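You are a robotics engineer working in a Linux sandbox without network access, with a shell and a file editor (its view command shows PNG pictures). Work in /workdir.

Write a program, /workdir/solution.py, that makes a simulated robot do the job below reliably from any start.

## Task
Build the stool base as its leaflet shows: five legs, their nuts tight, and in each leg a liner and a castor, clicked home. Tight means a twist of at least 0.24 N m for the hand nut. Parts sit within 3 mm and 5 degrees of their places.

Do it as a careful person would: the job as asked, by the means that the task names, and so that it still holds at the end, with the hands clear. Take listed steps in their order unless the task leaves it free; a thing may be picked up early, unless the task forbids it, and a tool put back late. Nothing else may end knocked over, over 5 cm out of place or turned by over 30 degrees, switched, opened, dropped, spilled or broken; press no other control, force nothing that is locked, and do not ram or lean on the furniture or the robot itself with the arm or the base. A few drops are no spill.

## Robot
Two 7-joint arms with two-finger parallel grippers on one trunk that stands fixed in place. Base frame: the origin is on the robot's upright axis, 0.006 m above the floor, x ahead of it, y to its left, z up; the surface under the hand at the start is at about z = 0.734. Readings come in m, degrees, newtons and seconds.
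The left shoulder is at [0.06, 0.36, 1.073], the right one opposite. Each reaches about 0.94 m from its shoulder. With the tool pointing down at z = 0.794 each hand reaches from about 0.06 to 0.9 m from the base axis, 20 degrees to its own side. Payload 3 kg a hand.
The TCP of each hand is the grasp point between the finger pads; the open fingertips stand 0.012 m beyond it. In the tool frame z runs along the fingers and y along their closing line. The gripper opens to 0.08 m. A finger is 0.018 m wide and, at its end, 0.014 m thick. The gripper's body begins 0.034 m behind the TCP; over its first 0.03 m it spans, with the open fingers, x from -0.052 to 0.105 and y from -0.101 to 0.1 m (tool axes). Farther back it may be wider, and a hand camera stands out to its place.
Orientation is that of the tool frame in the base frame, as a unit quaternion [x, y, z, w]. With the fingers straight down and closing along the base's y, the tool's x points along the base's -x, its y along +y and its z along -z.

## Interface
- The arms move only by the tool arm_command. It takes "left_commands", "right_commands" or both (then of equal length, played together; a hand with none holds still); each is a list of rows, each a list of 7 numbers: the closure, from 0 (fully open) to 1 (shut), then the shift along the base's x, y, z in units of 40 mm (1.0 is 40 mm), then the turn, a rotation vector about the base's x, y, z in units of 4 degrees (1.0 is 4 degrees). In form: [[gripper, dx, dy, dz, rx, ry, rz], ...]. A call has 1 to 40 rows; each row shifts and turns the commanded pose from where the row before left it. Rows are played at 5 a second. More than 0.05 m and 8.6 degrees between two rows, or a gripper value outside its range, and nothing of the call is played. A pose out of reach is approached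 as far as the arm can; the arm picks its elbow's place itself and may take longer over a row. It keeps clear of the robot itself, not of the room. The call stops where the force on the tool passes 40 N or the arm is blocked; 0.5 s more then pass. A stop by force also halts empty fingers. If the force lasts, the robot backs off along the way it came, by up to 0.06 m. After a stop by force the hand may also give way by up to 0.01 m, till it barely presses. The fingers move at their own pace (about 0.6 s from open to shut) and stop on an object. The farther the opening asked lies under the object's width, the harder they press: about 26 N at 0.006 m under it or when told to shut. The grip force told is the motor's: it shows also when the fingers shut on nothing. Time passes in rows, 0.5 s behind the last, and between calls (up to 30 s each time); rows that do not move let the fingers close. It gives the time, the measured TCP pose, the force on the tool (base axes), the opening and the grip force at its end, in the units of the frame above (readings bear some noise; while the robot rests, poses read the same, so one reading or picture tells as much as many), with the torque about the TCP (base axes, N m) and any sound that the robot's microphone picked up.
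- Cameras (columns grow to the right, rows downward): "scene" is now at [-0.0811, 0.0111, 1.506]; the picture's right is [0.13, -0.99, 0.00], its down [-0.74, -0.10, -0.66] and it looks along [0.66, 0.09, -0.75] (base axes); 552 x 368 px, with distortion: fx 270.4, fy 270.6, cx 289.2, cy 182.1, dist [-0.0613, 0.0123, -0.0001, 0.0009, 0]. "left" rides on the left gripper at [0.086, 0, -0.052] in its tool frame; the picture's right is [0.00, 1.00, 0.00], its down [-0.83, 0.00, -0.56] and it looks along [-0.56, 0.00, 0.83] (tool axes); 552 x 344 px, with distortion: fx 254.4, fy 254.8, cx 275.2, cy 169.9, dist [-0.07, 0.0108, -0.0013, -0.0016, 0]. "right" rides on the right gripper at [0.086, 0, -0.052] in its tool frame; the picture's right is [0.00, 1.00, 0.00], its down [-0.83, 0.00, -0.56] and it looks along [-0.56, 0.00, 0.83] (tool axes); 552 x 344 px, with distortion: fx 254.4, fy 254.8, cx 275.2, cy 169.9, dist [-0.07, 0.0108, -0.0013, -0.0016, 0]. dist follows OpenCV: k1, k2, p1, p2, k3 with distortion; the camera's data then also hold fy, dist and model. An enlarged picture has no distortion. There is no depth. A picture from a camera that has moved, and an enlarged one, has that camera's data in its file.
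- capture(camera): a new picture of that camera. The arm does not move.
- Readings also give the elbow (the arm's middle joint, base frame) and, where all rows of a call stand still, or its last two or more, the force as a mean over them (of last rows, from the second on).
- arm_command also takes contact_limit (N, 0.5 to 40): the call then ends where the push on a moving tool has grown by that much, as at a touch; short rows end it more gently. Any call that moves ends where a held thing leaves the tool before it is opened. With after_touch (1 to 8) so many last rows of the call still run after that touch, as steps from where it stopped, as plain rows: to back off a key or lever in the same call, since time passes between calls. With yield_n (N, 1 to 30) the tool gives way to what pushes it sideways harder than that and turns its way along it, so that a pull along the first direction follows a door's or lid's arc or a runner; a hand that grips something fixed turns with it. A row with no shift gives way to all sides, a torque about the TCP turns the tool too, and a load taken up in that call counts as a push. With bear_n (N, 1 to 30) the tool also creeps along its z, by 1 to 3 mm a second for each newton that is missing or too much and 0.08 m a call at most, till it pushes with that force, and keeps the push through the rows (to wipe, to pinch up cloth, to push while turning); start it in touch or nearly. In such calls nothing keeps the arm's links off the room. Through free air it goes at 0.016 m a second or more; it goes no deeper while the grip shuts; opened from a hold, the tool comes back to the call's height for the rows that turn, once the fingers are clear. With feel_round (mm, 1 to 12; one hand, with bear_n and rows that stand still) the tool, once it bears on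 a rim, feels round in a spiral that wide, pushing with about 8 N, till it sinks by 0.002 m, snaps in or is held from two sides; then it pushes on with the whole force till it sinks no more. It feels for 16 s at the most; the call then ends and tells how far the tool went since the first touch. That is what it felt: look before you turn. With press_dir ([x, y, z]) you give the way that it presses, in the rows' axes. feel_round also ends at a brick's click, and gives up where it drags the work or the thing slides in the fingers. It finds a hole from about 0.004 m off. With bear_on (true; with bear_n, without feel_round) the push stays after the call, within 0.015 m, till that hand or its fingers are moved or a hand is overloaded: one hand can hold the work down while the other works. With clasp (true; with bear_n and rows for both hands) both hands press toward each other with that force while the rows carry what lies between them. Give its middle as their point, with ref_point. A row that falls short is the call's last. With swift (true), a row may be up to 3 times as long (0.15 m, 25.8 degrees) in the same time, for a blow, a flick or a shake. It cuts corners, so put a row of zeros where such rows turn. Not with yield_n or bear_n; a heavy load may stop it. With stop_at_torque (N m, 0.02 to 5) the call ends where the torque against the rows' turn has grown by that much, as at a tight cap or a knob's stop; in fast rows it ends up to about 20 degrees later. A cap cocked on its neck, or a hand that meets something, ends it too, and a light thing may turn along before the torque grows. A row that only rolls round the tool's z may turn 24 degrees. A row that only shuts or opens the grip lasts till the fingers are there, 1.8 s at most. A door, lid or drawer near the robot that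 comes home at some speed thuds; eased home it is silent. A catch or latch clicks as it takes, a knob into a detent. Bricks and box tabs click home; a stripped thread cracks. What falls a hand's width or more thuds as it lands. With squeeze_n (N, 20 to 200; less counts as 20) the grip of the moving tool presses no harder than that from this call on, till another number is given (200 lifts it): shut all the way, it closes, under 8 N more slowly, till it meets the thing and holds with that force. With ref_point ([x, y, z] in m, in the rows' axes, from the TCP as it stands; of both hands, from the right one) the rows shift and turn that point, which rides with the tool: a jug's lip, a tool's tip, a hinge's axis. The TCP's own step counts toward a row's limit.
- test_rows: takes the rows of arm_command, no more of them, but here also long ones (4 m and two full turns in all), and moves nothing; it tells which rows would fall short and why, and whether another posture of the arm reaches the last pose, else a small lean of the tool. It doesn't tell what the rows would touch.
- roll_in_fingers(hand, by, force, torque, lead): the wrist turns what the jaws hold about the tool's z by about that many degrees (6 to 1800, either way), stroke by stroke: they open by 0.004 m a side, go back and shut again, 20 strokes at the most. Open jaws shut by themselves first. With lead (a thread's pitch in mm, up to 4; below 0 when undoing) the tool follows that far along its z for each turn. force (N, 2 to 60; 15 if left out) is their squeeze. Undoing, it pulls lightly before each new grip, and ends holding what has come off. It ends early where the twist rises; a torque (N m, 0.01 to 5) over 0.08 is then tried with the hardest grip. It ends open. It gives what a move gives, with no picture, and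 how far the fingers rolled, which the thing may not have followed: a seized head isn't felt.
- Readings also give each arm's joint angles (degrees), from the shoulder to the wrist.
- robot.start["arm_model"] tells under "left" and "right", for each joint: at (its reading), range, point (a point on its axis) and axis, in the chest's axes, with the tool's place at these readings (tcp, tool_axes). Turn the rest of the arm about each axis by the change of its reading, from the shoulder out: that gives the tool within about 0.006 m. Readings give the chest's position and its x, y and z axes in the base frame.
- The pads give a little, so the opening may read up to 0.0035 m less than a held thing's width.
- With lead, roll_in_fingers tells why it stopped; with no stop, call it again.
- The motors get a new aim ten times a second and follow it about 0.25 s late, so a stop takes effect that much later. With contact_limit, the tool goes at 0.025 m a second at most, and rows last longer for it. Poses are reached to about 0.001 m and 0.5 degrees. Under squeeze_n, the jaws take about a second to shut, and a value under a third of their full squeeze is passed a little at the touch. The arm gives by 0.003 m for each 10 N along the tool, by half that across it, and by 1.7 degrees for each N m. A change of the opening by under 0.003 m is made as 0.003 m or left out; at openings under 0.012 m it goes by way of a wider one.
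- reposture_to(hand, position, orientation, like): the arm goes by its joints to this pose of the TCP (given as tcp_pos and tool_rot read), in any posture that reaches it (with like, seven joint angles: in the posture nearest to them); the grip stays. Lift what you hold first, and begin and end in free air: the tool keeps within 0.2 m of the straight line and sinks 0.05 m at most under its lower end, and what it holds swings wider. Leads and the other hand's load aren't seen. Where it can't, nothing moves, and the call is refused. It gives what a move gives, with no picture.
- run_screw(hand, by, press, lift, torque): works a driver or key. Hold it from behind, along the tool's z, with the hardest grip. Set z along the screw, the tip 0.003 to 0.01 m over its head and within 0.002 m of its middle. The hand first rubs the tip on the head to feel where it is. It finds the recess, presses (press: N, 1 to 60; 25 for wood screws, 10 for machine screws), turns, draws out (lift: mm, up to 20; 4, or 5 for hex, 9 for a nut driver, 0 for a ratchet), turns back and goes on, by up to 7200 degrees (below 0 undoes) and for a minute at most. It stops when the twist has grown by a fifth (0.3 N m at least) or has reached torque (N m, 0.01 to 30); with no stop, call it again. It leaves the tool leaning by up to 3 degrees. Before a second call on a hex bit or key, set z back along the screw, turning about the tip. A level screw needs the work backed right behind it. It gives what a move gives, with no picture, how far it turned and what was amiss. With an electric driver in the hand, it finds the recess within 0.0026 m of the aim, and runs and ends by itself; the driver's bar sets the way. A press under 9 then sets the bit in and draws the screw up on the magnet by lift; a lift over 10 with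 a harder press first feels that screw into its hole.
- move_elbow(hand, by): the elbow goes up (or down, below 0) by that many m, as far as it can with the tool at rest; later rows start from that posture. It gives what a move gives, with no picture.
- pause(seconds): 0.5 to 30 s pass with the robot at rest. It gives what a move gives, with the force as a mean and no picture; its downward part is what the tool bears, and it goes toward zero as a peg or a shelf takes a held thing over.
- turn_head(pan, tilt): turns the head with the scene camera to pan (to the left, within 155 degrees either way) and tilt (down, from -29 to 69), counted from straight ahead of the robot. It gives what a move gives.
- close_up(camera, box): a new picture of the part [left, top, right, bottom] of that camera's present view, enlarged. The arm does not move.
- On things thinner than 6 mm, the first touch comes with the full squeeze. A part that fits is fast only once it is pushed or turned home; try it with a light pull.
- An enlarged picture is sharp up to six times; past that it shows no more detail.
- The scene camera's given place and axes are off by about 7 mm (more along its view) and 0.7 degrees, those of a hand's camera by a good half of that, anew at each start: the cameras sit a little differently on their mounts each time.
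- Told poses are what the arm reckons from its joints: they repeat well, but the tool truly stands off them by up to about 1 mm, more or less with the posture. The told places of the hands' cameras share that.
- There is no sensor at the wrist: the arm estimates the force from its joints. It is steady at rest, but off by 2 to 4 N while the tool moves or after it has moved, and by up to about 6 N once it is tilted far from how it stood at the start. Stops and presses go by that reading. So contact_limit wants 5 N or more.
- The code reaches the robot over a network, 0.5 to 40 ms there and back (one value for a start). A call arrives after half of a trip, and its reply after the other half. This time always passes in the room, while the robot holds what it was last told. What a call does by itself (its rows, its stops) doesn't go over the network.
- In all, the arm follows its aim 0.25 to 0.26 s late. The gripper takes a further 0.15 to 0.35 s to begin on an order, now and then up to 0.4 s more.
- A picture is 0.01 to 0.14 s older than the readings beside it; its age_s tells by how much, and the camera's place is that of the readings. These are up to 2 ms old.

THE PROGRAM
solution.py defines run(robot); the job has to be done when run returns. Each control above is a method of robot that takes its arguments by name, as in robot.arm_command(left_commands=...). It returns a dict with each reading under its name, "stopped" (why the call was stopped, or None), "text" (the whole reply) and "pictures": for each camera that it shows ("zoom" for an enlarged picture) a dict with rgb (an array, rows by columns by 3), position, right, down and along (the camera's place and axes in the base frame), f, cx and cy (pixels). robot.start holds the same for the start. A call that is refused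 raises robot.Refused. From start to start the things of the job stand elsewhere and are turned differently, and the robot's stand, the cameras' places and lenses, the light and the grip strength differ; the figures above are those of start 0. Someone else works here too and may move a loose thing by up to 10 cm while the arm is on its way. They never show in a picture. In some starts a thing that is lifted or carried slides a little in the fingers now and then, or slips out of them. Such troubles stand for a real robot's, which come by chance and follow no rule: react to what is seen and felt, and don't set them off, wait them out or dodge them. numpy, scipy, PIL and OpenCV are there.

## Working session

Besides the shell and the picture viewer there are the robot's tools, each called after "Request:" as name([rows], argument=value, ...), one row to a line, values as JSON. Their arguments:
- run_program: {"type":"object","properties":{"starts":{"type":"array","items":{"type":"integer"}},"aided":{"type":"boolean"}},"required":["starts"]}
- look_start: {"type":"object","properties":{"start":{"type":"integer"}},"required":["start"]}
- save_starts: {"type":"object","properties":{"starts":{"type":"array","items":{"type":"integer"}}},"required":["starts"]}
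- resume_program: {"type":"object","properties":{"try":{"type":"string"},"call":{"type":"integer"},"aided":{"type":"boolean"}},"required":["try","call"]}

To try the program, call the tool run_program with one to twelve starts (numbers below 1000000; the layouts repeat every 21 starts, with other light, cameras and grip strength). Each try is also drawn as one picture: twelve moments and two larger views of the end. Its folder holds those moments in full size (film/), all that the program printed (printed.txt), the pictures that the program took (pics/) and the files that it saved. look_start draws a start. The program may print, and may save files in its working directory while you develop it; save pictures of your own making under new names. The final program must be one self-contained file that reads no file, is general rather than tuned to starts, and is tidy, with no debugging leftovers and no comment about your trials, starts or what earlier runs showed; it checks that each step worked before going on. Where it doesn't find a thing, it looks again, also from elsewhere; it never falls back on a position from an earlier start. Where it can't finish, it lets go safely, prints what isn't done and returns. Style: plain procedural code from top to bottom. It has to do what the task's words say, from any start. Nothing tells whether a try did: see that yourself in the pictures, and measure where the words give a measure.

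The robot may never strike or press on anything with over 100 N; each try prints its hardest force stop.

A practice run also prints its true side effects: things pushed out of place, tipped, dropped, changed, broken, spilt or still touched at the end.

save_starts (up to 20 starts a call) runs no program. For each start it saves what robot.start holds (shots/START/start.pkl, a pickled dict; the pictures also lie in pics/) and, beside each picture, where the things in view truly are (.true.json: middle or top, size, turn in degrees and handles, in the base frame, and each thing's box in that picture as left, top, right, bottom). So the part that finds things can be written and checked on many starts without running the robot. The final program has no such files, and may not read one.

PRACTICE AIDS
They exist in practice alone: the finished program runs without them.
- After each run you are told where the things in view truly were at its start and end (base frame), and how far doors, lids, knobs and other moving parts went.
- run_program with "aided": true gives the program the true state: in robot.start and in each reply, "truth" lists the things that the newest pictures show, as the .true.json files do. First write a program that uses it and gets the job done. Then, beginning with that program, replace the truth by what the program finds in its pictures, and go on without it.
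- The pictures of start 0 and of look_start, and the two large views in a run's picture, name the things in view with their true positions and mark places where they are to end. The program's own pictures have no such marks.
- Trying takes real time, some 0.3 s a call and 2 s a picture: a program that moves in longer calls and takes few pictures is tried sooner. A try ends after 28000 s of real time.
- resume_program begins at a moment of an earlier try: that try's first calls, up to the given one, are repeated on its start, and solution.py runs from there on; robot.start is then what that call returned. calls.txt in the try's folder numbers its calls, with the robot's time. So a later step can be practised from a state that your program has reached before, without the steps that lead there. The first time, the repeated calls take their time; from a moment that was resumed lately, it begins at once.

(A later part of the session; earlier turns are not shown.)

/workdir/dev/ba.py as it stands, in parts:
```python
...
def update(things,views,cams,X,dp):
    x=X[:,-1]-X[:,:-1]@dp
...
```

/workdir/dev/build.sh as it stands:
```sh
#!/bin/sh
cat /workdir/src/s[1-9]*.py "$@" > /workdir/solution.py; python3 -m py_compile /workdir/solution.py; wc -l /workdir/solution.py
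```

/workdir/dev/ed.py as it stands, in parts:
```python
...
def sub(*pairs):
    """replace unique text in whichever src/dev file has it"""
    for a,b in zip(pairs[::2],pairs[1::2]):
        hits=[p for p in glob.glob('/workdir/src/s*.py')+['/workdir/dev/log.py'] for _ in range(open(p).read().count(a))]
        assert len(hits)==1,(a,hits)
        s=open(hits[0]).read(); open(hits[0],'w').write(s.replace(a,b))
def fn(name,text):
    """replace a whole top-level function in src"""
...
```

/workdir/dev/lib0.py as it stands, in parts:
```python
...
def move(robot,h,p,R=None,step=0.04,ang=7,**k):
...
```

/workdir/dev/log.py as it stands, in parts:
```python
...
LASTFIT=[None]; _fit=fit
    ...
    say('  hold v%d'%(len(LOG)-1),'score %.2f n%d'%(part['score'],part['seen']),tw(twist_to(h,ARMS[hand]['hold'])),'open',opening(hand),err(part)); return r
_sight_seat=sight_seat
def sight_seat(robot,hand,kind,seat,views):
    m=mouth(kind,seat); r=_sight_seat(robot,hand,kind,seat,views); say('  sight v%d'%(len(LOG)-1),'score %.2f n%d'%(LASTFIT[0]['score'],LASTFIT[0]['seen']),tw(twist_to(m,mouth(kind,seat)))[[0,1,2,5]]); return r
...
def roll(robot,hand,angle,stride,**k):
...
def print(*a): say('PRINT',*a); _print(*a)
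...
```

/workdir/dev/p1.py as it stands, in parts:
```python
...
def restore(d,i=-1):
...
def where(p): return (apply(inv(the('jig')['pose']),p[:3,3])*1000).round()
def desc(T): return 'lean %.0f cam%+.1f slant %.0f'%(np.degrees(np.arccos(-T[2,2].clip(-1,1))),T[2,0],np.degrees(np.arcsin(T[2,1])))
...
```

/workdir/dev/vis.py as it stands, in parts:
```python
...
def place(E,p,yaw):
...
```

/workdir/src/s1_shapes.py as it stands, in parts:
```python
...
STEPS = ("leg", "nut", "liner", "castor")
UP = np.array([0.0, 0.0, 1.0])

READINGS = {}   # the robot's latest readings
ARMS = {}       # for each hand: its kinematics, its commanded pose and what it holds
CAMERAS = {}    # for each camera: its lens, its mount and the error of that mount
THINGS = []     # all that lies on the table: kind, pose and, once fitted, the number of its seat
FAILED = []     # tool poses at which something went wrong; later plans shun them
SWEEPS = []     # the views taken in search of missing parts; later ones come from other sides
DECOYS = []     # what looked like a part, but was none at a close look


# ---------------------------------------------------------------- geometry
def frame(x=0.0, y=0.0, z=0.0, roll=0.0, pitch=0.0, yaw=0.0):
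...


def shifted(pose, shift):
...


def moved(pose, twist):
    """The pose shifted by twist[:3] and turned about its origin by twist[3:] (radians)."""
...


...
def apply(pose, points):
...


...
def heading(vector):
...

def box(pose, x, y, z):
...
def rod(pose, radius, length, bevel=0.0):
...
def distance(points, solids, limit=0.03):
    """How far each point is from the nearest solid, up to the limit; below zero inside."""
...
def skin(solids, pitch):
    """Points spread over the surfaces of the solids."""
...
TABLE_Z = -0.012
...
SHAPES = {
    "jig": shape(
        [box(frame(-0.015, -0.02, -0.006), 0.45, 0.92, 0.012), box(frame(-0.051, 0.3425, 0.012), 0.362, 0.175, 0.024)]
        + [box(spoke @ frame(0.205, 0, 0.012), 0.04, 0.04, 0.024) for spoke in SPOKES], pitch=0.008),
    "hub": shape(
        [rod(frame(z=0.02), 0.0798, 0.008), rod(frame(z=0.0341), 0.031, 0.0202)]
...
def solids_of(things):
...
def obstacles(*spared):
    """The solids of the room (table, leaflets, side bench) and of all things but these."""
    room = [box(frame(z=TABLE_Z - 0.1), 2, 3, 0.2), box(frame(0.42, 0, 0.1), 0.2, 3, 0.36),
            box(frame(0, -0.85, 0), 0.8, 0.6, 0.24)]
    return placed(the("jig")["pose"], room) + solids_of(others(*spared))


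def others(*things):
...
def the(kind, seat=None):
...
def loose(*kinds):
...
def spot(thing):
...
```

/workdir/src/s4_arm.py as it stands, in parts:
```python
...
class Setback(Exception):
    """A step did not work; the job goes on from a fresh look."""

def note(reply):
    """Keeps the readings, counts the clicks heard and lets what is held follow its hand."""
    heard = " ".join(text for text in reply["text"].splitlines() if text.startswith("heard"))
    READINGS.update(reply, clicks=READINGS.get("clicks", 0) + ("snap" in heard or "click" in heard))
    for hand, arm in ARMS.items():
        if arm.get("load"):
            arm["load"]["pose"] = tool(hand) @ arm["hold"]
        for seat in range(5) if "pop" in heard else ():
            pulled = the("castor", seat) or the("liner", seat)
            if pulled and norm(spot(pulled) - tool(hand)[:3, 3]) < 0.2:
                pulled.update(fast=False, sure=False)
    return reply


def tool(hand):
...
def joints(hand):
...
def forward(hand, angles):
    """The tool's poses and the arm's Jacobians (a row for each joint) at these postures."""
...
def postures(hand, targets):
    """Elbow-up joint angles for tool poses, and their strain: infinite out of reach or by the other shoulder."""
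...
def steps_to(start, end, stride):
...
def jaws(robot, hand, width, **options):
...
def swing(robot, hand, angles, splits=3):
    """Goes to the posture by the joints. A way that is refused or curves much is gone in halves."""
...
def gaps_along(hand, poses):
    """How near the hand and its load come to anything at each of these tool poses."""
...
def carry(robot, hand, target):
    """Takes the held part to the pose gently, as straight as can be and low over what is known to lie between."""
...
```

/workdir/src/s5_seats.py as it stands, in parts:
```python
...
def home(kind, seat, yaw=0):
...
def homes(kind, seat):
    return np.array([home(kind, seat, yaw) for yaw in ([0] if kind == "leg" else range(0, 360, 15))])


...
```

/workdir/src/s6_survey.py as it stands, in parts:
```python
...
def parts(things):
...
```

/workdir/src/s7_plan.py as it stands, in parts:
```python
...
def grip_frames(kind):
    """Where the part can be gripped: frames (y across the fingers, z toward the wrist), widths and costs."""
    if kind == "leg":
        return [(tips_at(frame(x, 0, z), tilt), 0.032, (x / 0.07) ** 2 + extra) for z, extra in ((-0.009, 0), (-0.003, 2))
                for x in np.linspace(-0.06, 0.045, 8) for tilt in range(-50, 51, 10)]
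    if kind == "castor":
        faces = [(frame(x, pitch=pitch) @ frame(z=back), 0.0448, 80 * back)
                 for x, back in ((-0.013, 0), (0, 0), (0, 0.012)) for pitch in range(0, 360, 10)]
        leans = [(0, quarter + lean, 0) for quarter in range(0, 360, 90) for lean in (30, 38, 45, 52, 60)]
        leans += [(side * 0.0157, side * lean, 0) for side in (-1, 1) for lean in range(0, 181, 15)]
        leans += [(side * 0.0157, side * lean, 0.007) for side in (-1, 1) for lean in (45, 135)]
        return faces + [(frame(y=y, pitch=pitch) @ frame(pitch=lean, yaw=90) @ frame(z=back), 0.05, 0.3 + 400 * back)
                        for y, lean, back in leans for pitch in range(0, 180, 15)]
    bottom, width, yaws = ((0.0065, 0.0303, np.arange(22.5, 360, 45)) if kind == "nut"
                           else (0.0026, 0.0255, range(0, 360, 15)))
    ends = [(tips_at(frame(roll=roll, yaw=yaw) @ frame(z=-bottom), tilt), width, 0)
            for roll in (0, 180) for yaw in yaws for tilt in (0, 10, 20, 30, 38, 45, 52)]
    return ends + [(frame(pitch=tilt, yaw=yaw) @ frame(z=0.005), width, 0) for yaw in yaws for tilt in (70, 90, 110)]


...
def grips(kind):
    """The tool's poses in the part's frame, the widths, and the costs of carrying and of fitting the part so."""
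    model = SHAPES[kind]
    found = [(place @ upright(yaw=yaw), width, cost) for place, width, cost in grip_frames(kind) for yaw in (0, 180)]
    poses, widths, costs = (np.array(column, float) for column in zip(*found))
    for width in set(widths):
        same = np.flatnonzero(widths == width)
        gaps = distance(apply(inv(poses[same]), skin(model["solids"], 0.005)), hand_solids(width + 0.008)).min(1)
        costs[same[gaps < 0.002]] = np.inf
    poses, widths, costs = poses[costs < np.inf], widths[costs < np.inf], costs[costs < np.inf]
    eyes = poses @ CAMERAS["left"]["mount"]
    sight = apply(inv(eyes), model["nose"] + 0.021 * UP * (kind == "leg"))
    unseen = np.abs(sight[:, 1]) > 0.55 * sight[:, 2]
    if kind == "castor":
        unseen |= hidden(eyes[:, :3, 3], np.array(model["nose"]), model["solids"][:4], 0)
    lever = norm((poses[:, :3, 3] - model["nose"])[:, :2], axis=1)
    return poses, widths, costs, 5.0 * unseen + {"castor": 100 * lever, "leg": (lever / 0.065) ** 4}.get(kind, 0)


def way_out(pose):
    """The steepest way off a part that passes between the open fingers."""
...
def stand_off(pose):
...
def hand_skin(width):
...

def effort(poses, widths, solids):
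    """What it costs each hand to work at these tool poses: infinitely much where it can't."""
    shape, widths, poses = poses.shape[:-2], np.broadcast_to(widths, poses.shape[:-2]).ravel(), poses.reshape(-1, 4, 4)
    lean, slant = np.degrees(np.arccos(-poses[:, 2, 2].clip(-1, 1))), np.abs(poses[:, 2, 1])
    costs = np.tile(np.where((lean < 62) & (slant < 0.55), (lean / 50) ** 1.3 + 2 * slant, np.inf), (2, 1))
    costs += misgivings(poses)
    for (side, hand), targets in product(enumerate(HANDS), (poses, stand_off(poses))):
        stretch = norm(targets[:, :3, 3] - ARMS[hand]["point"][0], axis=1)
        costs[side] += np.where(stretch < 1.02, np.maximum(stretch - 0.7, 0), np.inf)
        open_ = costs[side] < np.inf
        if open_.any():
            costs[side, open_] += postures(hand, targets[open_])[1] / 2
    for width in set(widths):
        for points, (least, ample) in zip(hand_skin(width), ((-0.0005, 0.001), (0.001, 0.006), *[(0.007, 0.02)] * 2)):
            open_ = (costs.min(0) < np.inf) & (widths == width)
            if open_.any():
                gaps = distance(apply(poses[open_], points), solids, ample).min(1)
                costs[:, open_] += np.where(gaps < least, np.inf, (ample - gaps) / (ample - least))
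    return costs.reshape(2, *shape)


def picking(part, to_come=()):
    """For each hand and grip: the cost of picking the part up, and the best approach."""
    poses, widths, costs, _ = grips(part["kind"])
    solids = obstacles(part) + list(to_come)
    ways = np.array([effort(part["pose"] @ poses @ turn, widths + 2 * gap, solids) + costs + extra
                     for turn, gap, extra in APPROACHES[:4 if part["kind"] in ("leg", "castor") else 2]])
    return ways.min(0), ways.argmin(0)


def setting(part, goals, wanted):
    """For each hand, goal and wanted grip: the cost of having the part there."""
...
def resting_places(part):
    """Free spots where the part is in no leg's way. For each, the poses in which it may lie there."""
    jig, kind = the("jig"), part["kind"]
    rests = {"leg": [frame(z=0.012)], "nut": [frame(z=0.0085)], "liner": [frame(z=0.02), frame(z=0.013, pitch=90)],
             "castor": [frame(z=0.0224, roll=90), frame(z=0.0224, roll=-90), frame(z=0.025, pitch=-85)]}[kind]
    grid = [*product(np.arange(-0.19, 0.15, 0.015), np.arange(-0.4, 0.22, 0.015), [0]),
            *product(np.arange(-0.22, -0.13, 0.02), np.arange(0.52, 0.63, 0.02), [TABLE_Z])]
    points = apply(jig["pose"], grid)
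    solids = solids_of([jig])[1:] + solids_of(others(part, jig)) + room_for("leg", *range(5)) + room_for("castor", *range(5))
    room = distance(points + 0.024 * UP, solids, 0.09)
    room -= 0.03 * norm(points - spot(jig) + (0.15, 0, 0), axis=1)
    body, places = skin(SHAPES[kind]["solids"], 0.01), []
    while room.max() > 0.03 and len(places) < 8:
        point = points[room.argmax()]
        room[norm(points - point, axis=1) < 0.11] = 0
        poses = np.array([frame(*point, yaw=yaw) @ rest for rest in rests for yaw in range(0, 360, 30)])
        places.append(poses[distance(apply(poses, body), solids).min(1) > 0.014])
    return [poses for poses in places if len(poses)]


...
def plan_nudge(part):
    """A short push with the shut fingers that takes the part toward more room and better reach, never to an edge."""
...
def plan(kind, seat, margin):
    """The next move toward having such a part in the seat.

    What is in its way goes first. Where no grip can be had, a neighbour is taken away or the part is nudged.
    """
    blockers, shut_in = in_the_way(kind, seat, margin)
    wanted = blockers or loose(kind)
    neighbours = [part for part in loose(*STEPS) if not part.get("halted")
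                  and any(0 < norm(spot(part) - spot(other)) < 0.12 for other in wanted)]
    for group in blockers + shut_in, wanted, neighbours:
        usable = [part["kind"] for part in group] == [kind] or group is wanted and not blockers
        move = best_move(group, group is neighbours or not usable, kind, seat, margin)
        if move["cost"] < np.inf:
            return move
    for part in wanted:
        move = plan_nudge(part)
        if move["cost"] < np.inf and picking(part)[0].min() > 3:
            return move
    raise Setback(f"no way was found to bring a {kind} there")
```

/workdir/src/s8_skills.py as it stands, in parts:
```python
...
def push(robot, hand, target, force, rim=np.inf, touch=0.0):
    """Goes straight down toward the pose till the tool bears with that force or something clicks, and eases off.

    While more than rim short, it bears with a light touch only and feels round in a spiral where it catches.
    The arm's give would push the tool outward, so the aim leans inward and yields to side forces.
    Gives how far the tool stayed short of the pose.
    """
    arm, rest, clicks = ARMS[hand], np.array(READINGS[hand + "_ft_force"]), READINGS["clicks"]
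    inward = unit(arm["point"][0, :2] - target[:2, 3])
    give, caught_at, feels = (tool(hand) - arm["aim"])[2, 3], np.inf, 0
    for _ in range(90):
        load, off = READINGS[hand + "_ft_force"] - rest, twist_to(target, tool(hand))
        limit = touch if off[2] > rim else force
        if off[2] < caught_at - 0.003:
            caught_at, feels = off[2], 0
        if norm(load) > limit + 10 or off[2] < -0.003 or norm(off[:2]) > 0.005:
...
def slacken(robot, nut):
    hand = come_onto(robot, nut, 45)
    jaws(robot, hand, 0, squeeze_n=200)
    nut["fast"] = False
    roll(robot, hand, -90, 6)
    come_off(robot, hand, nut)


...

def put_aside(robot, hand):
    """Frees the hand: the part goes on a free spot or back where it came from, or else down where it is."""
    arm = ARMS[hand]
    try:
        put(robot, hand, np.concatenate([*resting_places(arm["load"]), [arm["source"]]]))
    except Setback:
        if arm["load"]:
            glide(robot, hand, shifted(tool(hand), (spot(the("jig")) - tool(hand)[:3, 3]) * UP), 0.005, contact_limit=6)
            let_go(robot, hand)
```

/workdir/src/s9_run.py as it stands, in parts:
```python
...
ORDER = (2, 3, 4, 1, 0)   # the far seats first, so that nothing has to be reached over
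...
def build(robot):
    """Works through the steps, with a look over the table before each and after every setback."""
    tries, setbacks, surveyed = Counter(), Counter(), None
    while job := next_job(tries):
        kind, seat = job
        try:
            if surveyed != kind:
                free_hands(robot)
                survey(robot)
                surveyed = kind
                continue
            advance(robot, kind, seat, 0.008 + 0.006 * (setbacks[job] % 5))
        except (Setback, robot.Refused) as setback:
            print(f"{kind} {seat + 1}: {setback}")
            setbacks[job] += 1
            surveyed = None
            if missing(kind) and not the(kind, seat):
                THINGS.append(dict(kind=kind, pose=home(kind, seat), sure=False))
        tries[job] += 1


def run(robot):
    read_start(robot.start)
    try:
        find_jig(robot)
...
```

View /tmp/a.png

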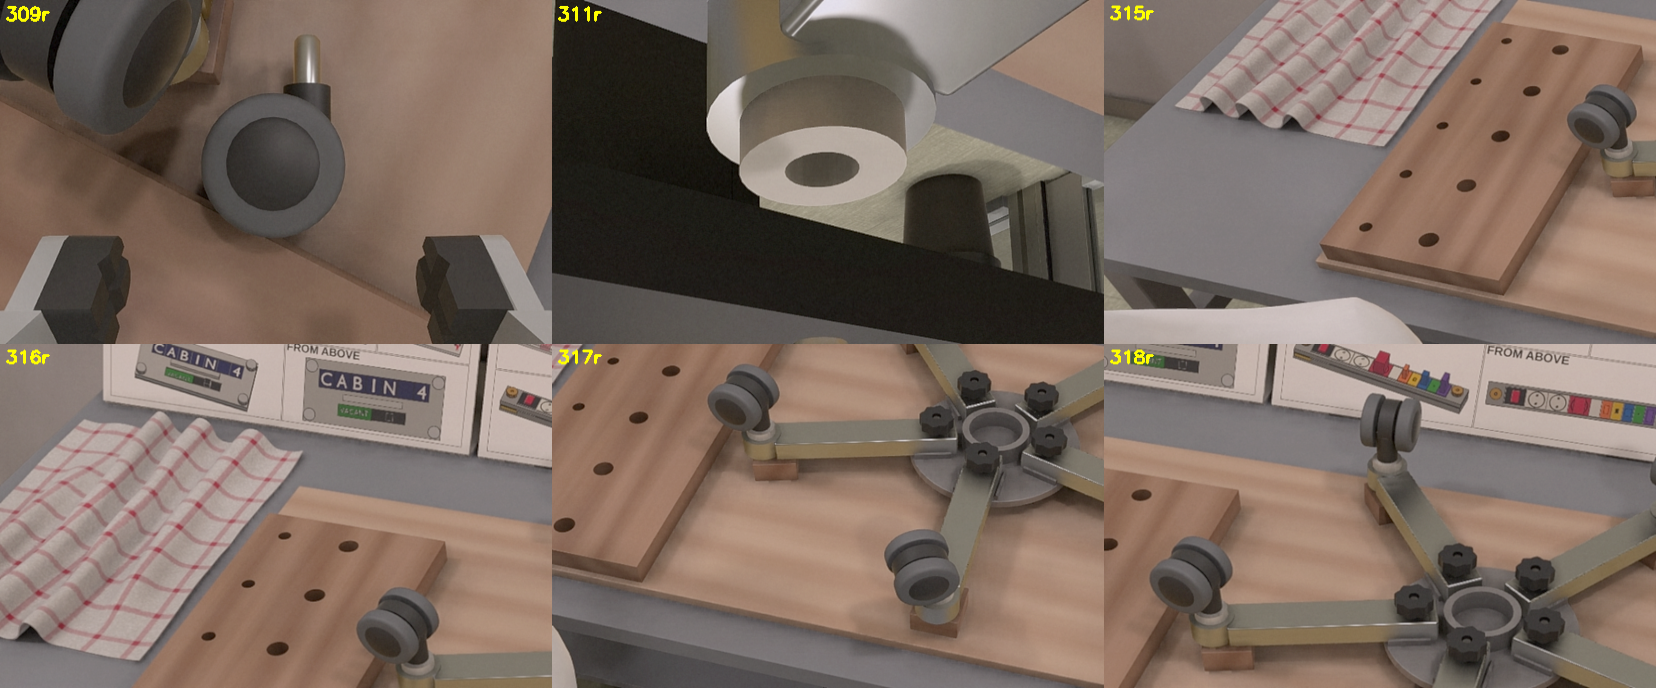

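```bash
cd /workdir/dev; cat > q.py <<'E'
exec(open('p1.py').read())
restore('../runs/026_start1016',309)
p=loose('castor')[0]; c4=the('castor',4)
print(where(p['pose']),where(shifted(p['pose'],p['pose'][:3,:3]@SHAPES['castor']['nose'])),where(c4['pose']),heading(c4['pose'][:3,0]))
T=tool('left'); G=shifted(T,-0.045*way_out(T)+0.04*T[:3,2])
for z in range(0,120,10):
    s=z/1000*UP
    print(z,[round(1000*distance(apply(shifted(G,s),pts),solids_of([c4]),.06).min(),1) for pts in hand_skin(.05)], round(1000*distance(skin(solids_of([p]),.003)+s,solids_of([c4]),.06).min(),1))
for i in (306,307,308,309,310,311,314,317):
    for t in L[i]['truth']:
        if 'castor' in t['name'] and norm(t['centre']-spot(c4))<.03: print(i,t)
print(apply(c4['pose'],(0,0,-.0135)))
ARMS['left'].update(load=p,hold=inv(G)@p['pose'],aim=shifted(G,.033*UP)); READINGS['left_opening']=.049
q0=joints('left'); READINGS.update(L[310]['readings']); target=tool('left'); READINGS['left_joint angles']=q0
def play(robot,hand,steps):
    P=[ARMS[hand]['aim']]
    for s in steps: P.append(moved(P[-1],s))
    ARMS[hand]['aim']=P[-1]
    for a,g in zip(P,gaps_along(hand,np.array(P))): print(where(a),desc(a),round(g*1000),postures(hand,a[None])[0].round())
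    return dict(stopped=None)
def travel(*a): pass
carry(None,'left',target)
E
python3 q.py
```

```text
[-125.  230.   22.] [-114.  178.   21.] [-65. 219.  87.] 89.91983191046648
0 [np.float64(22.7), np.float64(21.5), np.float64(15.6), np.float64(60.0)] 24.1
10 [np.float64(15.4), np.float64(14.5), np.float64(14.5), np.float64(60.0)] 17.2
20 [np.float64(8.3), np.float64(7.4), np.float64(15.6), np.float64(60.0)] 13.5
30 [np.float64(1.3), np.float64(2.7), np.float64(18.8), np.float64(60.0)] 13.2
40 [np.float64(-3.7), np.float64(1.4), np.float64(24.0), np.float64(60.0)] 13.2
50 [np.float64(-3.7), np.float64(1.9), np.float64(30.5), np.float64(60.0)] 13.2
60 [np.float64(-3.7), np.float64(5.6), np.float64(37.9), np.float64(60.0)] 13.1
70 [np.float64(-1.0), np.float64(12.2), np.float64(44.6), np.float64(60.0)] 13.1
80 [np.float64(5.8), np.float64(19.3), np.float64(52.0), np.float64(60.0)] 13.1
90 [np.float64(12.9), np.float64(26.4), np.float64(58.8), np.float64(60.0)] 13.1
100 [np.float64(20.2), np.float64(33.5), np.float64(60.0), np.float64(60.0)] 13.1
110 [np.float64(28.2), np.float64(41.3), np.float64(60.0), np.float64(60.0)] 13.3
[0.57 0.38 0.83]
[-125.  231.   70.] lean 45 cam+0.7 slant -0 -1 [[-14.  16.  -0. 143.  82.  44.  30.]]
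[-125.  231.   89.] lean 45 cam+0.7 slant -0 -3 [[-14.  12.   0. 144.  79.  44.  33.]]
[-125.  231.  109.] lean 45 cam+0.7 slant -0 0 [[-14.   9.   0. 145.  77.  45.  36.]]
[-125.  231.  128.] lean 45 cam+0.7 slant -0 13 [[-15.   6.  -0. 146.  74.  45.  39.]]
[-125.  231.  147.] lean 45 cam+0.7 slant -0 13 [[-15.   3.  -0. 147.  72.  46.  43.]]
[-125.  231.  167.] lean 45 cam+0.7 slant -0 23 [[-15.  -0.   0. 147.  70.  47.  46.]]
[-127.  225.  167.] lean 45 cam+0.7 slant -4 24 [[-15.  -0.  -0. 147.  68.  48.  40.]]
[-129.  220.  167.] lean 45 cam+0.7 slant -7 25 [[-15.  -0.  -0. 147.  67.  49.  35.]]
[-131.  214.  163.] lean 45 cam+0.7 slant -11 24 [[-14.   0.   0. 147.  67.  50.  29.]]
[-133.  209.  160.] lean 45 cam+0.7 slant -14 24 [[-14.   1.   0. 147.  66.  51.  23.]]
[-136.  203.  157.] lean 45 cam+0.6 slant -18 24 [[-13.   1.  -0. 146.  65.  52.  17.]]
[-138.  198.  154.] lean 46 cam+0.6 slant -21 24 [[-13.   2.  -0. 146.  64.  52.  12.]]
[-140.  193.  150.] lean 46 cam+0.6 slant -24 24 [[-12.   3.  -0. 146.  63.  53.   6.]]
[-142.  187.  147.] lean 46 cam+0.6 slant -27 26 [[-12.   3.  -0. 146.  63.  54.   0.]]
[-144.  182.  139.] lean 46 cam+0.5 slant -30 25 [[-11.   5.   0. 145.  62.  54.  -6.]]
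[-146.  176.  125.] lean 46 cam+0.5 slant -33 25 [[-11.   7.  -0. 145.  62.  54. -13.]]
[-148.  171.  114.] lean 46 cam+0.4 slant -35 23 [[-10.   9.   0. 144.  62.  54. -20.]]
[-150.  165.  114.] lean 46 cam+0.4 slant -38 24 [[ -9.   9.  -0. 144.  61.  54. -25.]]
[-152.  160.  110.] lean 46 cam+0.3 slant -40 22 [[ -9.  10.  -0. 143.  60.  55. -31.]]
[-154.  155.  107.] lean 46 cam+0.3 slant -42 22 [[ -8.  11.  -0. 143.  59.  55. -36.]]
[-157.  149.  112.] lean 46 cam+0.2 slant -43 24 [[ -7.  10.   0. 143.  57.  56. -40.]]
[-159.  144.  127.] lean 46 cam+0.2 slant -44 39 [[ -7.   8.  -0. 143.  55.  58. -44.]]
[-161.  138.  142.] lean 46 cam+0.1 slant -45 38 [[ -7.   6.  -0. 143.  53.  60. -47.]]
[-163.  133.  157.] lean 46 cam+0.0 slant -46 31 [[ -6.   4.   0. 143.  51.  62. -50.]]
[-165.  127.  164.] lean 46 cam-0.0 slant -46 26 [[ -5.   3.  -0. 142.  49.  64. -55.]]
[-167.  122.  164.] lean 46 cam-0.1 slant -45 23 [[ -5.   3.  -0. 142.  48.  64. -60.]]
[-169.  117.  164.] lean 46 cam-0.1 slant -45 25 [[ -4.   4.   0. 141.  47.  65. -65.]]
[-171.  111.  161.] lean 46 cam-0.2 slant -43 28 [[ -3.   4.  -0. 141.  46.  65. -70.]]
[-173.  106.  152.] lean 45 cam-0.2 slant -42 26 [[ -2.   6.   0. 140.  46.  65. -76.]]
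[-175.  100.  146.] lean 45 cam-0.3 slant -40 23 [[ -1.   7.   0. 140.  45.  65. -82.]]
[-178.   95.  146.] lean 45 cam-0.3 slant -39 24 [[ -0.   7.  -0. 139.  44.  66. -87.]]
[-180.   89.  142.] lean 45 cam-0.4 slant -36 27 [[  1.   8.   0. 139.  43.  66. -92.]]
[-182.   84.  134.] lean 45 cam-0.4 slant -34 33 [[  2.  10.  -0. 138.  42.  66. -98.]]
[-184.   78.  119.] lean 45 cam-0.5 slant -32 38 [[   3.   12.   -0.  137.   42.   65. -104.]]
[-186.   73.  121.] lean 45 cam-0.5 slant -29 46 [[   4.   12.    0.  137.   41.   66. -108.]]
[-188.   68.  122.] lean 45 cam-0.6 slant -26 44 [[   5.   12.   -0.  136.   40.   67. -113.]]
[-190.   62.  124.] lean 45 cam-0.6 slant -24 39 [[   6.   12.    0.  136.   39.   68. -118.]]
[-192.   57.  126.] lean 45 cam-0.6 slant -21 35 [[   7.   12.   -0.  135.   38.   68. -122.]]
[-194.   51.  127.] lean 45 cam-0.6 slant -18 30 [[   8.   12.   -0.  135.   37.   69. -127.]]
[-197.   46.  129.] lean 45 cam-0.7 slant -15 26 [[   9.   13.    0.  134.   35.   70. -132.]]
[-199.   40.  136.] lean 45 cam-0.7 slant -12 27 [[   9.   12.    0.  133.   34.   71. -136.]]
[-199.   40.  136.] lean 45 cam-0.7 slant -12 27 [[   9.   12.    0.  133.   34.   71. -136.]]
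[-201.   35.  136.] lean 45 cam-0.7 slant -9 25 [[  10.   12.    0.  133.   33.   72. -141.]]
[-203.   30.  136.] lean 45 cam-0.7 slant -6 25 [[  12.   13.    0.  132.   32.   73. -146.]]
[-205.   24.  136.] lean 45 cam-0.7 slant -3 26 [[  13.   13.   -0.  131.   31.   73. -151.]]
[-207.   19.  136.] lean 45 cam-0.7 slant -0 27 [[  14.   14.    0.  131.   30.   74. -155.]]
[-207.   19.  136.] lean 45 cam-0.7 slant -0 27 [[  14.   14.    0.  131.   30.   74. -155.]]
```

```bash
cd /workdir/dev; ./o 026_start3001 . 170 | awk '/skew.* 4 4.2/&&!d{c=1;d=1} /PLAN nut 1/{c=0} c' | cut -c1-150; echo; ./o 026_start3002 . 170 | awk '/skew.* 2 6.2/{c=1} /PLAN nut 3/{c=0} c'| cut -c1-150; echo;  ./o 026_start1003 . 190 | awk '/PLAN leg 1/{c=1} /could not/{c=0} c' | head -30
```

```text
#813 skew v150 4 4.2 0.74 hub 0.68 [0.2 -0.5 0.1] centre 2.0 [-1.4 0 0.1] err [1.9 -0.6 0.9] tilt 0/0
#816 confirm v153 nut True 0.53 [-0.1 0 0 0 0 0] err [0.7 0.1 0.7] tilt 0/0
#828 inspect v154 nut [-17 52 55] 0.47>0.56 moved 0 seat 4 err [0.6 0.4 1.1] tilt 0/0
#831 confirm v156 leg True 0.59 [-1 1.3 0.1 -0.1 0 -0.1] err [0.9 0.7 1] tilt 0/0
#844 confirm v157 leg True 0.55 [0.9 -0.3 0.2 0 0 0.3] err [1.3 0.4 0.6] tilt 0/0
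#847 confirm v158 nut True 0.68 [0.7 0.5 0 0 0 -0.4] err [0.3 -0.1 1.1] tilt 0/0
#857 roll 3 of 260 q7 91.2 [-1.4, 0.2, 0.9] -0.05 0.0316 stopped in row 2 (left hand): the torque
#861 roll 15 of 15 q7 78.6 [-0.2, 0.2, -1.4] 0.06 0.0305 None
#866 roll 9 of 242 q7 68.9 [-0.2, -2.1, -1.2] -0.01 0.0308 stopped in row 2 (left hand): the torque
#870 roll 0 of 15 q7 68.6 [-2.5, 0.8, 1.1] 0.09 0.0305 stopped in row 2 (left hand): the torque
#877 inspect v159 nut [-17 53 55] 0.56>0.59 moved 1 seat 4 err [1.3 0 1] tilt 0/0
#881 skew v161 4 4.1 0.70 hub 0.69 [-0.1 0 -0.5] centre 2.3 [-0.1 -0.1 0] err [0.5 0.1 0.9] tilt 0/0
#884 confirm v164 nut True 0.54 [0.4 -0.2 0 0 0 0.1] err [1.6 -0.3 1.1] tilt 0/0
#896 inspect v165 nut [-17 52 55] 0.40>0.56 moved 1 seat 4 err [1 -0.2 1.1] tilt 0/0
#899 confirm v167 leg True 0.56 [-0.9 0 0.1 0 0 0.4] err [0.6 1.1 1] tilt 0/0
#916 confirm v168 leg True 0.55 [0.7 -0.1 0.1 0 0 0.7] err [1.2 0.6 0.7] tilt 0/0

#549 skew v122 2 6.2 0.76 hub 0.67 [0.5 0 -1] centre 4.0 [1] err [-0.6 -0.2 1.7] tilt 0/0
#552 confirm v125 nut True 0.55 [0.2 -0.1 0 0 0 0.2] err [130.3 -298.9 21.4] tilt 0/0
#567 inspect v126 nut [45 -32 55] 0.45>0.57 moved 0 seat 2 err [130 -298.5 21.8] tilt 0/0
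#570 confirm v128 leg True 0.76 [0.2 0.8 -0.1 0.1 0.1 0.1] err [-0.4 0.6 1.6] tilt 0/0
#580 confirm v129 leg True 0.77 [0.4 0.2 -0.1 0.1 0.1 -0.1] err [0.4 -0.1 1.1] tilt 0/0
#583 confirm v130 nut True 0.54 [-0.3 -0.3 0 0 0 0] err [129.7 -298.7 21.8] tilt 0/0
#593 roll 81 of 260 q7 17.1 [-0.5, -1.3, 0.0] 0.19 0.0311 stopped in row 6 (left hand): the torque
#597 roll 6 of 15 q7 10.6 [-1.0, 0.3, -0.2] 0.13 0.0307 stopped in row 7 (left hand): the torque
#604 inspect v131 nut [45 -33 54] 0.57>0.56 moved 1 seat 2 err [129.8 -299.3 21.4] tilt 0/0
#608 skew v133 2 -2.9 0.69 hub 0.64 [0.3 -0.4 -0.2] centre -1.6 [-0.1] err [0.3 -1.6 0.7] tilt 0/0
#608 DONE nut 2 wall 1393

#377 PLAN leg 1 leg [-65 -362 12] right cost 1.4 grip [-62 0 5] 32 0 lean 20 cam-0.3 -> 1 lean 20 cam-0.3 2s
#380 confirm v96 leg True 0.69 [1.2 0.2 0 0 0 -0.1] err [1 -0.7 -0.8] tilt 0/0
#390 carry 238 mm 4 s [0.4 0.7 0.4 0.3 -0.1 0.2]
#391 hold v97 0.48 n82 [-0.5 -0.6 -1.3 0.4 -0.2 0.1] open 0.0318 err [0.1 -0.5 -0.1] tilt 1/0
#392 sight v98 0.00 n0 [0 0 0 0]
#394 hold v99 0.50 n81 [0 0.3 -0.1 -0.8 0 0.3] open 0.0318 err [0.4 -0.1 -0.8] tilt 1/0
#395 sight v100 0.00 n0 [0 0 0 0]
#446 push p5 short 6.4 from [0.2 -0.6] end [-0.7 -0.4 6.4 0.3 0 -0.5] F [5.5 3.7 5.3] open 31.8 15:3 7:3 6:6 6:5 6:7 6:8 6:8 6:7 6:6 6:7 6:9 6:9 6:8 6:6 6:7 6:8 6:9 6:5 6:5
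#448 carry 7 mm 1 s [-0.2 0 1.5 0.1 -0.2 0]
#449 hold v101 0.48 n82 [0.1 0 0.4 0.4 -0.3 -0.3] open 0.0318 err [0.7 -0.9 -0.5] tilt 1/1
#450 sight v102 0.00 n0 [0 0 0 0]
#452 hold v103 0.46 n82 [-0.1 -0.5 -0.2 0.1 0 0] open 0.0318 err [1 -0.1 -0.2] tilt 0/0
#453 sight v104 0.00 n0 [0 0 0 0]
#493 push p6 short 6.5 from [0.2 -0.1] end [-0.7 -0.6 6.5 0 0 -0.5] F [1.3 0.8 6.4] open 31.8 7:3 7:4 7:5 7:5 7:5 6:6 6:5 7:5 7:5 7:7 7:7 7:6 7:4 7:6 6:7 6:6 6:5 6:3 6:6
#495 carry 7 mm 1 s [-0.8 0.3 1.1 0 -0.2 0]
#496 hold v105 0.46 n83 [0 0.3 0.2 -0.3 -0.3 -0.1] open 0.0318 err [-0.1 -0.6 -0.6] tilt 0/0
#497 sight v106 0.00 n0 [0 0 0 0]
#499 hold v107 0.53 n82 [-0.1 -0.1 0.3 0.3 0 0] open 0.0318 err [0.2 -0.6 -0.3] tilt 0/1
#500 sight v108 0.00 n0 [0 0 0 0]
#554 push p7 short 6.0 from [0.4 0.4] end [0.4 -0.9 6 0 -0.1 -0.2] F [3.4 3.5 4.8] open 31.8 6:5 6:6 6:7 6:8 6:7 6:7 6:7 6:7 6:8 6:7 6:6 6:8 6:8 6:8 6:6 6:5 6:6 6:7 6:9 6:6 6:5
#556 carry 5 mm 1 s [0.3 0.7 1.6 0.1 0 0]
#557 hold v109 0.50 n84 [0 0.1 0 0 -0.3 0.1] open 0.0318 err [0.1 -0.2 0.1] tilt 0/0
#558 sight v110 0.00 n0 [0 0 0 0]
#560 hold v111 0.55 n84 [0.1 0 0.2 0.5 0 -0.3] open 0.0318 err [0.8 0.1 -0.3] tilt 1/0
#561 sight v112 0.00 n0 [0 0 0 0]
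#614 push p8 short 6.5 from [0.5 0.7] end [-0.2 -1.1 6.5 0.1 -0.1 0.1] F [5.7 2.3 4.2] open 31.8 6:4 6:5 6:5 6:6 6:6 6:6 6:4 6:5 6:6 6:7 6:5 6:5 6:5 6:7 6:7 6:5 7:3 7:4
#642 PLAN leg 1 leg [-159 -115 12] left cost 0.6 grip [-30 0 3] 32 0 lean 0 cam+0.0 -> 1 lean 0 cam-0.0 4s
#646 confirm v123 leg True 0.65 [-0.1 -0.4 0.4 0.1 -0.2 -0.1] err [0.6 0.3 -0.6] tilt 0/0
#656 TRAVEL loaded, off 2 mm [21 -3 -25 0 23 -2 -13]
#658 carry 160 mm 10 s [-0.5 0.1 -0.6 -0.2 -0.1 0.1]
```

```bash
cd /workdir/dev; cat > q.py <<'E'
exec(open('p1.py').read())
restore('../runs/026_start79',-1)
p=loose('castor')[0]; print(where(p['pose']),spot(p))
picks,ap=picking(p); print(picks.min(1),(picks<np.inf).sum(1))
poses,w,c,fitting=grips('castor')
for i in np.argsort(picks.min(0))[:5]: print(i,picks[:,i].round(1),(poses[i][:3,3]*1000).round(),desc(p['pose']@poses[i]),w[i])
R=resting_places(p); print([(where(r[0]),len(r)) for r in R])
for r in R: print(setting(p,r,picks.min(0)<picks.min()+3).min((1,2)),setting(p,r,picks.min(0)<np.inf).min((1,2)))
print(plan_nudge(p)['cost'])
E
python3 q.py; ./o 026_start1003 "PLAN castor|PRINT" 160
```

```text
[-225.  557.   13.] [0.44 0.61 0.76]
[0.78  inf] [38  0]
8 [0.8 inf] [-13.   0.   0.] lean 41 cam+0.7 slant -0 0.0448
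507 [ 1. inf] [ 0. 16.  0.] lean 31 cam+0.5 slant 6 0.05
505 [1.2 inf] [ 0. 16.  0.] lean 31 cam+0.5 slant -9 0.05
342 [1.2 inf] [  0. -16.   0.] lean 30 cam+0.5 slant -6 0.05
506 [1.4 inf] [ 0. 16.  0.] lean 31 cam-0.5 slant -6 0.05
[(array([-160., -115.,   22.]), 36), (array([-160.,  110.,   22.]), 36), (array([-190., -235.,   22.]), 36), (array([  50., -205.,   22.]), 36), (array([-115., -325.,   22.]), 36), (array([   5., -310.,   22.]), 36), (array([ 140., -280.,   22.]), 36), (array([  95., -385.,   22.]), 36)]
[inf inf] [inf inf]
[inf inf] [inf inf]
[ inf 1.81] [ inf 1.81]
[ inf 1.74] [ inf 1.74]
[ inf 1.71] [ inf 1.71]
[ inf 1.71] [ inf 1.71]
[inf 1.9] [inf 1.9]
[ inf 1.76] [ inf 1.76]
-1.4668157075773876
#615 PRINT leg 2: the leg could not be set in place
#1677 PLAN castor 2 castor [-38 400 55] left cost 1.6 grip [-13 0 0] 45 0 lean 30 cam-0.5 -> 2 lean 30 cam-0.5 6s
#1721 PLAN castor 3 castor [20 199 22] left cost 5.0 grip [0 -16 0] 50 0 lean 30 cam+0.5 -> 3 lean 61 cam-0.8 slant 15 4s
#1764 PLAN castor 4 castor [-160 110 23] left cost 5.8 grip [0 -16 0] 50 0 lean 30 cam+0.5 -> 4 lean 60 cam-0.9 4s
#1804 PLAN castor 1 castor [75 144 23] left cost 6.7 grip [0 -16 0] 50 0 lean 0 cam-0.0 -> None lean 0 cam-0.0 8s
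#1839 PLAN castor 1 castor [-114 -326 23] right cost 3.4 grip [0 0 0] 50 0 lean 30 cam+0.5 -> 1 lean 60 cam-0.9 1s
#1884 PLAN castor 0 castor [-225 557 13] left cost 26.5 grip [0 16 0] 50 0 lean 31 cam-0.5 slant -6 -> None lean 60 cam+0.9 4s
#1899 PRINT castor 1: the castor has slipped out of the fingers
#1911 PLAN castor 0 castor [-195 50 25] left cost 12.5 grip [-4 -21 4] 50 0 lean 45 cam+0.7 slant -7 -> None lean 45 cam-0.7 5s
#1944 PLAN castor 0 castor [-189 -401 23] right cost 3.4 grip [0 0 0] 50 0 lean 30 cam+0.5 -> 0 lean 60 cam-0.9 1s
#1991 PRINT The stool base is built.
```

```bash
cd /workdir/dev; cat > e10.py <<'E'
from ed import *
fn('note','''
def note(reply):
    """Keeps the readings, counts the sounds heard and lets what is held follow its hand."""
    heard = " ".join(text for text in reply["text"].splitlines() if text.startswith("heard"))
    SOUNDS.update(click="snap" in heard or "click" in heard, pop="pop" in heard)
    READINGS.update(reply)
    for hand, arm in ARMS.items():
        if arm.get("load"):
            arm["load"]["pose"] = tool(hand) @ arm["hold"]
    return reply
''')
import glob
for p in glob.glob('/workdir/src/s*.py'):
    s=open(p).read(); open(p,'w').write(s.replace('READINGS["clicks"]','SOUNDS["click"]'))
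fn('carry','''
def low_way(hand, target):
    """Tool poses that take the held part there, as straight as can be and low over what is known to lie between."""
    start, end = ARMS[hand]["aim"], postures(hand, target[None])[0][0]
    clear = 0.06 if any(map(missing, STEPS)) else 0.015 + 0.1 * SHAPES[ARMS[hand]["load"]["kind"]]["radius"]
    count = 2 + int(max(norm((target - start)[:3, 3]) / 0.017, np.abs(end - joints(hand)).max() / 6))
    ranks, straight = np.arange(count), np.linspace(start[:3, 3], target[:3, 3], count)
    for curve in 0, 0.5, 1:
        way, low = forward(hand, np.linspace(joints(hand), end, count))[0], ranks
        way[:, :3, 3] = straight + (way[:, :3, 3] - straight) * (curve, curve, 0)
        while len(low := low[gaps_along(hand, way[low]) < clear]):
            way[low, 2, 3] += 0.005
        way[:, 2, 3] = (way[:, 2, 3] - 0.014 * (np.abs(ranks - ranks[:, None]) - 1).clip(0)).max(1)
        angles, strain = postures(hand, way)
        if strain.max() < np.inf and np.abs(np.diff(angles, axis=0)).max() < 30:
            return [start, *way, target]
    return []


def carry(robot, hand, target):
    """Takes the held part to the pose, gently and low if it can. The elbow strays in rows and is set right."""
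    way = low_way(hand, target)
    steps = [step for a, b in zip(way, way[1:]) for step in steps_to(a, b, 0.023)]
    for first in range(0, len(steps), 10):
        if play(robot, hand, steps[first:first + 10])["stopped"]:
            FAILED.append(target)
            raise Setback(f"the {hand} arm was stopped on its way")
        (angles,), (strain,) = postures(hand, ARMS[hand]["aim"][None])
        if strain < np.inf and 12 < np.abs(angles - joints(hand)).max() < 90:
            swing(robot, hand, angles)
    if norm((tool(hand) - target)[:3, 3]) > 0.005 or not way:
        travel(robot, hand, target)
''')
sub('''READINGS = {}   # the robot's latest readings
ARMS = {}       # for each hand: its kinematics, its commanded pose and what it holds
CAMERAS = {}    # for each camera: its lens, its mount and the error of that mount
THINGS = []     # all that lies on the table: kind, pose and, once fitted, the number of its seat
FAILED = []     # tool poses at which something went wrong; later plans shun them
SWEEPS = []     # the views taken in search of missing parts; later ones come from other sides
DECOYS = []     # what looked like a part, but was none at a close look
''','''READINGS = {}       # the robot's latest readings
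SOUNDS = Counter()  # the clicks of castors going home and the pops of castors coming out
ARMS = {}           # for each hand: its kinematics, its commanded pose and what it holds
CAMERAS = {}        # for each camera: its lens, its mount and the error of that mount
THINGS = []         # all that lies on the table: kind, pose and, once fitted, the number of its seat
FAILED = []         # tool poses at which something went wrong; later plans shun them
SWEEPS = []         # the views taken in search of missing parts; later ones come from other sides
DECOYS = []         # what looked like a part, but was none at a close look
''','''    castor.update(pose=goal, fast=holds or SOUNDS["click"] > clicks)
''','''        SOUNDS["pop"] = 0
    castor.update(pose=goal, fast=holds or SOUNDS["click"] > clicks)
''','''        tries[job] += 1
''','''        tries[job] += 1
        if SOUNDS.pop("pop", 0):
            surveyed = None
            for castor in filter(None, (the("castor", seat) for seat in ORDER)):
                castor.update(fast=False, sure=False)
''','''            put_aside(robot, hand)


def build''','''            put_aside(robot, hand)
        elif ARMS[hand]["closure"] == 1:
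            jaws(robot, hand, 0.06)


def build''',
'''    """The solids of the room (table, leaflets, side bench) and of all things but these."""''',
'''    """The solids of the room (table, leaflets, side bench), of the hub's ribs and of all things but these."""''',
'''            box(frame(0, -0.85, 0), 0.8, 0.6, 0.24)]''','''            box(frame(0, -0.85, 0), 0.8, 0.6, 0.24), rod(frame(z=0.0275), 0.079, 0.007)]''',
'''((-0.009, 0), (-0.003, 2))''','''((-0.009, 0), (-0.003, 1))''',
'''    return np.array([home(kind, seat, yaw) for yaw in ([0] if kind == "leg" else range(0, 360, 15))])''',
'''    """The poses to choose from. A leg is laid a shade clockwise, as tightening turns the hub that way under it."""
    return np.array([home(kind, seat, yaw) for yaw in ([-0.3] if kind == "leg" else range(0, 360, 15))])''',
'''    for width in set(widths):
        for points, (least, ample) in zip(hand_skin(width), ((-0.0005, 0.001), (0.001, 0.006), *[(0.007, 0.02)] * 2)):
            open_ = (costs.min(0) < np.inf) & (widths == width)
            if open_.any():
                gaps = distance(apply(poses[open_], points), solids, ample).min(1)
''','''    solids = with_shadows(solids)
    for width in set(widths):
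        tips, shafts, body, wrist = hand_skin(width)
        for targets, points, least, ample in (
                (poses, tips, -0.0005, 0.001), (poses, shafts, 0.001, 0.006), (poses, body, 0.007, 0.02),
                (poses, wrist, 0.007, 0.02), (stand_off(poses), body, 0.007, 0.01)):
            open_ = (costs.min(0) < np.inf) & (widths == width)
            if open_.any():
                gaps = distance(apply(targets[open_], points), solids, ample).min(1)
''','''def effort(''','''def with_shadows(solids):
    """The solids and the room under them, from where there is no way straight up."""
    return list(solids) + [(shifted(place, -drop * UP), size) for place, size in solids for drop in (0.02, 0.04, 0.06)
                           if place[2, 3] - drop > spot(the("jig"))[2] + 0.01]


def effort(''',
'''    solids = obstacles(part) + list(to_come)
''','''    solids, way_up = obstacles(part) + list(to_come), np.arange(0.01, 0.09, 0.01)[:, None, None] * UP
    overlap = -distance(skin(solids_of([part]), 0.005) + way_up, solids_of(parts(others(part))) + list(to_come)).min()
    if overlap > 0.002 and part.get("seat") is None:
        costs = costs + np.inf
''',
'''frame(z=0.0224, roll=-90), frame(z=0.025, pitch=-85)]}[kind]''','''frame(z=0.0224, roll=-90),
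                        frame(z=0.025, pitch=-85), frame(z=0.025, pitch=56)]}[kind]''',
'''np.arange(0.52, 0.63, 0.02), [TABLE_Z])]
''','''np.arange(0.52, 0.63, 0.02), [TABLE_Z]),
            *product(np.arange(-0.167, 0.07, 0.076), [0.31], [0.024])]
''','''room = distance(points + 0.024 * UP, solids, 0.09)''','''room = distance(points + 0.024 * UP, solids, 0.09)
    room[-4:] = distance(points[-4:] + 0.024 * UP, solids[1:], 0.09)''',
'''len(places) < 8:''','''len(places) < 16:''',
'''        places.append(poses[distance(apply(poses, body), solids).min(1) > 0.014])''',
'''        on_rack = point[2] > spot(jig)[2] + 0.01
        places.append(poses[distance(apply(poses, body), solids[int(on_rack):]).min(1) > 0.014])''',
'''        move = plan_nudge(part)
        if move["cost"] < np.inf and picking(part)[0].min() > 3:
            return move
''','''        move = plan_nudge(part)
        if move["cost"] < np.inf and (blockers or setting(part, homes(kind, seat), slice(None)).min() < np.inf):
            return move
''','''    roll(robot, hand, -90, 6)''','''    roll(robot, hand, -135, 22.5)''',
'''_sight_seat=sight_seat
''','''_sight_seat=sight_seat; _likeliest=likeliest
def likeliest(g): LASTFIT[0]=_likeliest(g); return LASTFIT[0]
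''')
E
python3 e10.py; sh build.sh log.py; sed -n '/^def resting_places/,/^def plan_direct/p' ../src/s7_plan.py; cat m2.py
```

```text
1826 /workdir/solution.py
def resting_places(part):
    """Free spots where the part is in no leg's way. For each, the poses in which it may lie there."""
    jig, kind = the("jig"), part["kind"]
    rests = {"leg": [frame(z=0.012)], "nut": [frame(z=0.0085)], "liner": [frame(z=0.02), frame(z=0.013, pitch=90)],
             "castor": [frame(z=0.0224, roll=90), frame(z=0.0224, roll=-90),
                        frame(z=0.025, pitch=-85), frame(z=0.025, pitch=56)]}[kind]
    grid = [*product(np.arange(-0.19, 0.15, 0.015), np.arange(-0.4, 0.22, 0.015), [0]),
            *product(np.arange(-0.22, -0.13, 0.02), np.arange(0.52, 0.63, 0.02), [TABLE_Z]),
            *product(np.arange(-0.167, 0.07, 0.076), [0.31], [0.024])]
    points = apply(jig["pose"], grid)
    solids = solids_of([jig])[1:] + solids_of(others(part, jig)) + room_for("leg", *range(5)) + room_for("castor", *range(5))
    room = distance(points + 0.024 * UP, solids, 0.09)
    room[-4:] = distance(points[-4:] + 0.024 * UP, solids[1:], 0.09)
    room -= 0.03 * norm(points - spot(jig) + (0.15, 0, 0), axis=1)
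    body, places = skin(SHAPES[kind]["solids"], 0.01), []
    while room.max() > 0.03 and len(places) < 16:
        point = points[room.argmax()]
        room[norm(points - point, axis=1) < 0.11] = 0
        poses = np.array([frame(*point, yaw=yaw) @ rest for rest in rests for yaw in range(0, 360, 30)])
        on_rack = point[2] > spot(jig)[2] + 0.01
        places.append(poses[distance(apply(poses, body), solids[int(on_rack):]).min(1) > 0.014])
    return [poses for poses in places if len(poses)]


def plan_direct(part, seat, picks):
import sys; A=sys.argv[1:]; sys.argv=['x']
exec(open('p1.py').read())
LAY=pickle.load(open('layouts.pkl','rb'))
def setup(a):
    s,*d=a.split(','); restore(LAY[int(s)]['run']); THINGS[:]=[dict(t,seat=None) for t in LAY[int(s)]['things']]; FAILED.clear()
    if d:
        for t in THINGS: t['pose']=shifted(t['pose'],(float(d[0]),float(d[1]),0))
if __name__=='__main__':
  for a in A:
    setup(a); t=time.time(); o=mock(False); print(a,' '.join(x for x in o if x[:2] not in('nu','li') or int(x.split(':')[1])>3),'%.0fs'%(time.time()-t),flush=True)
```

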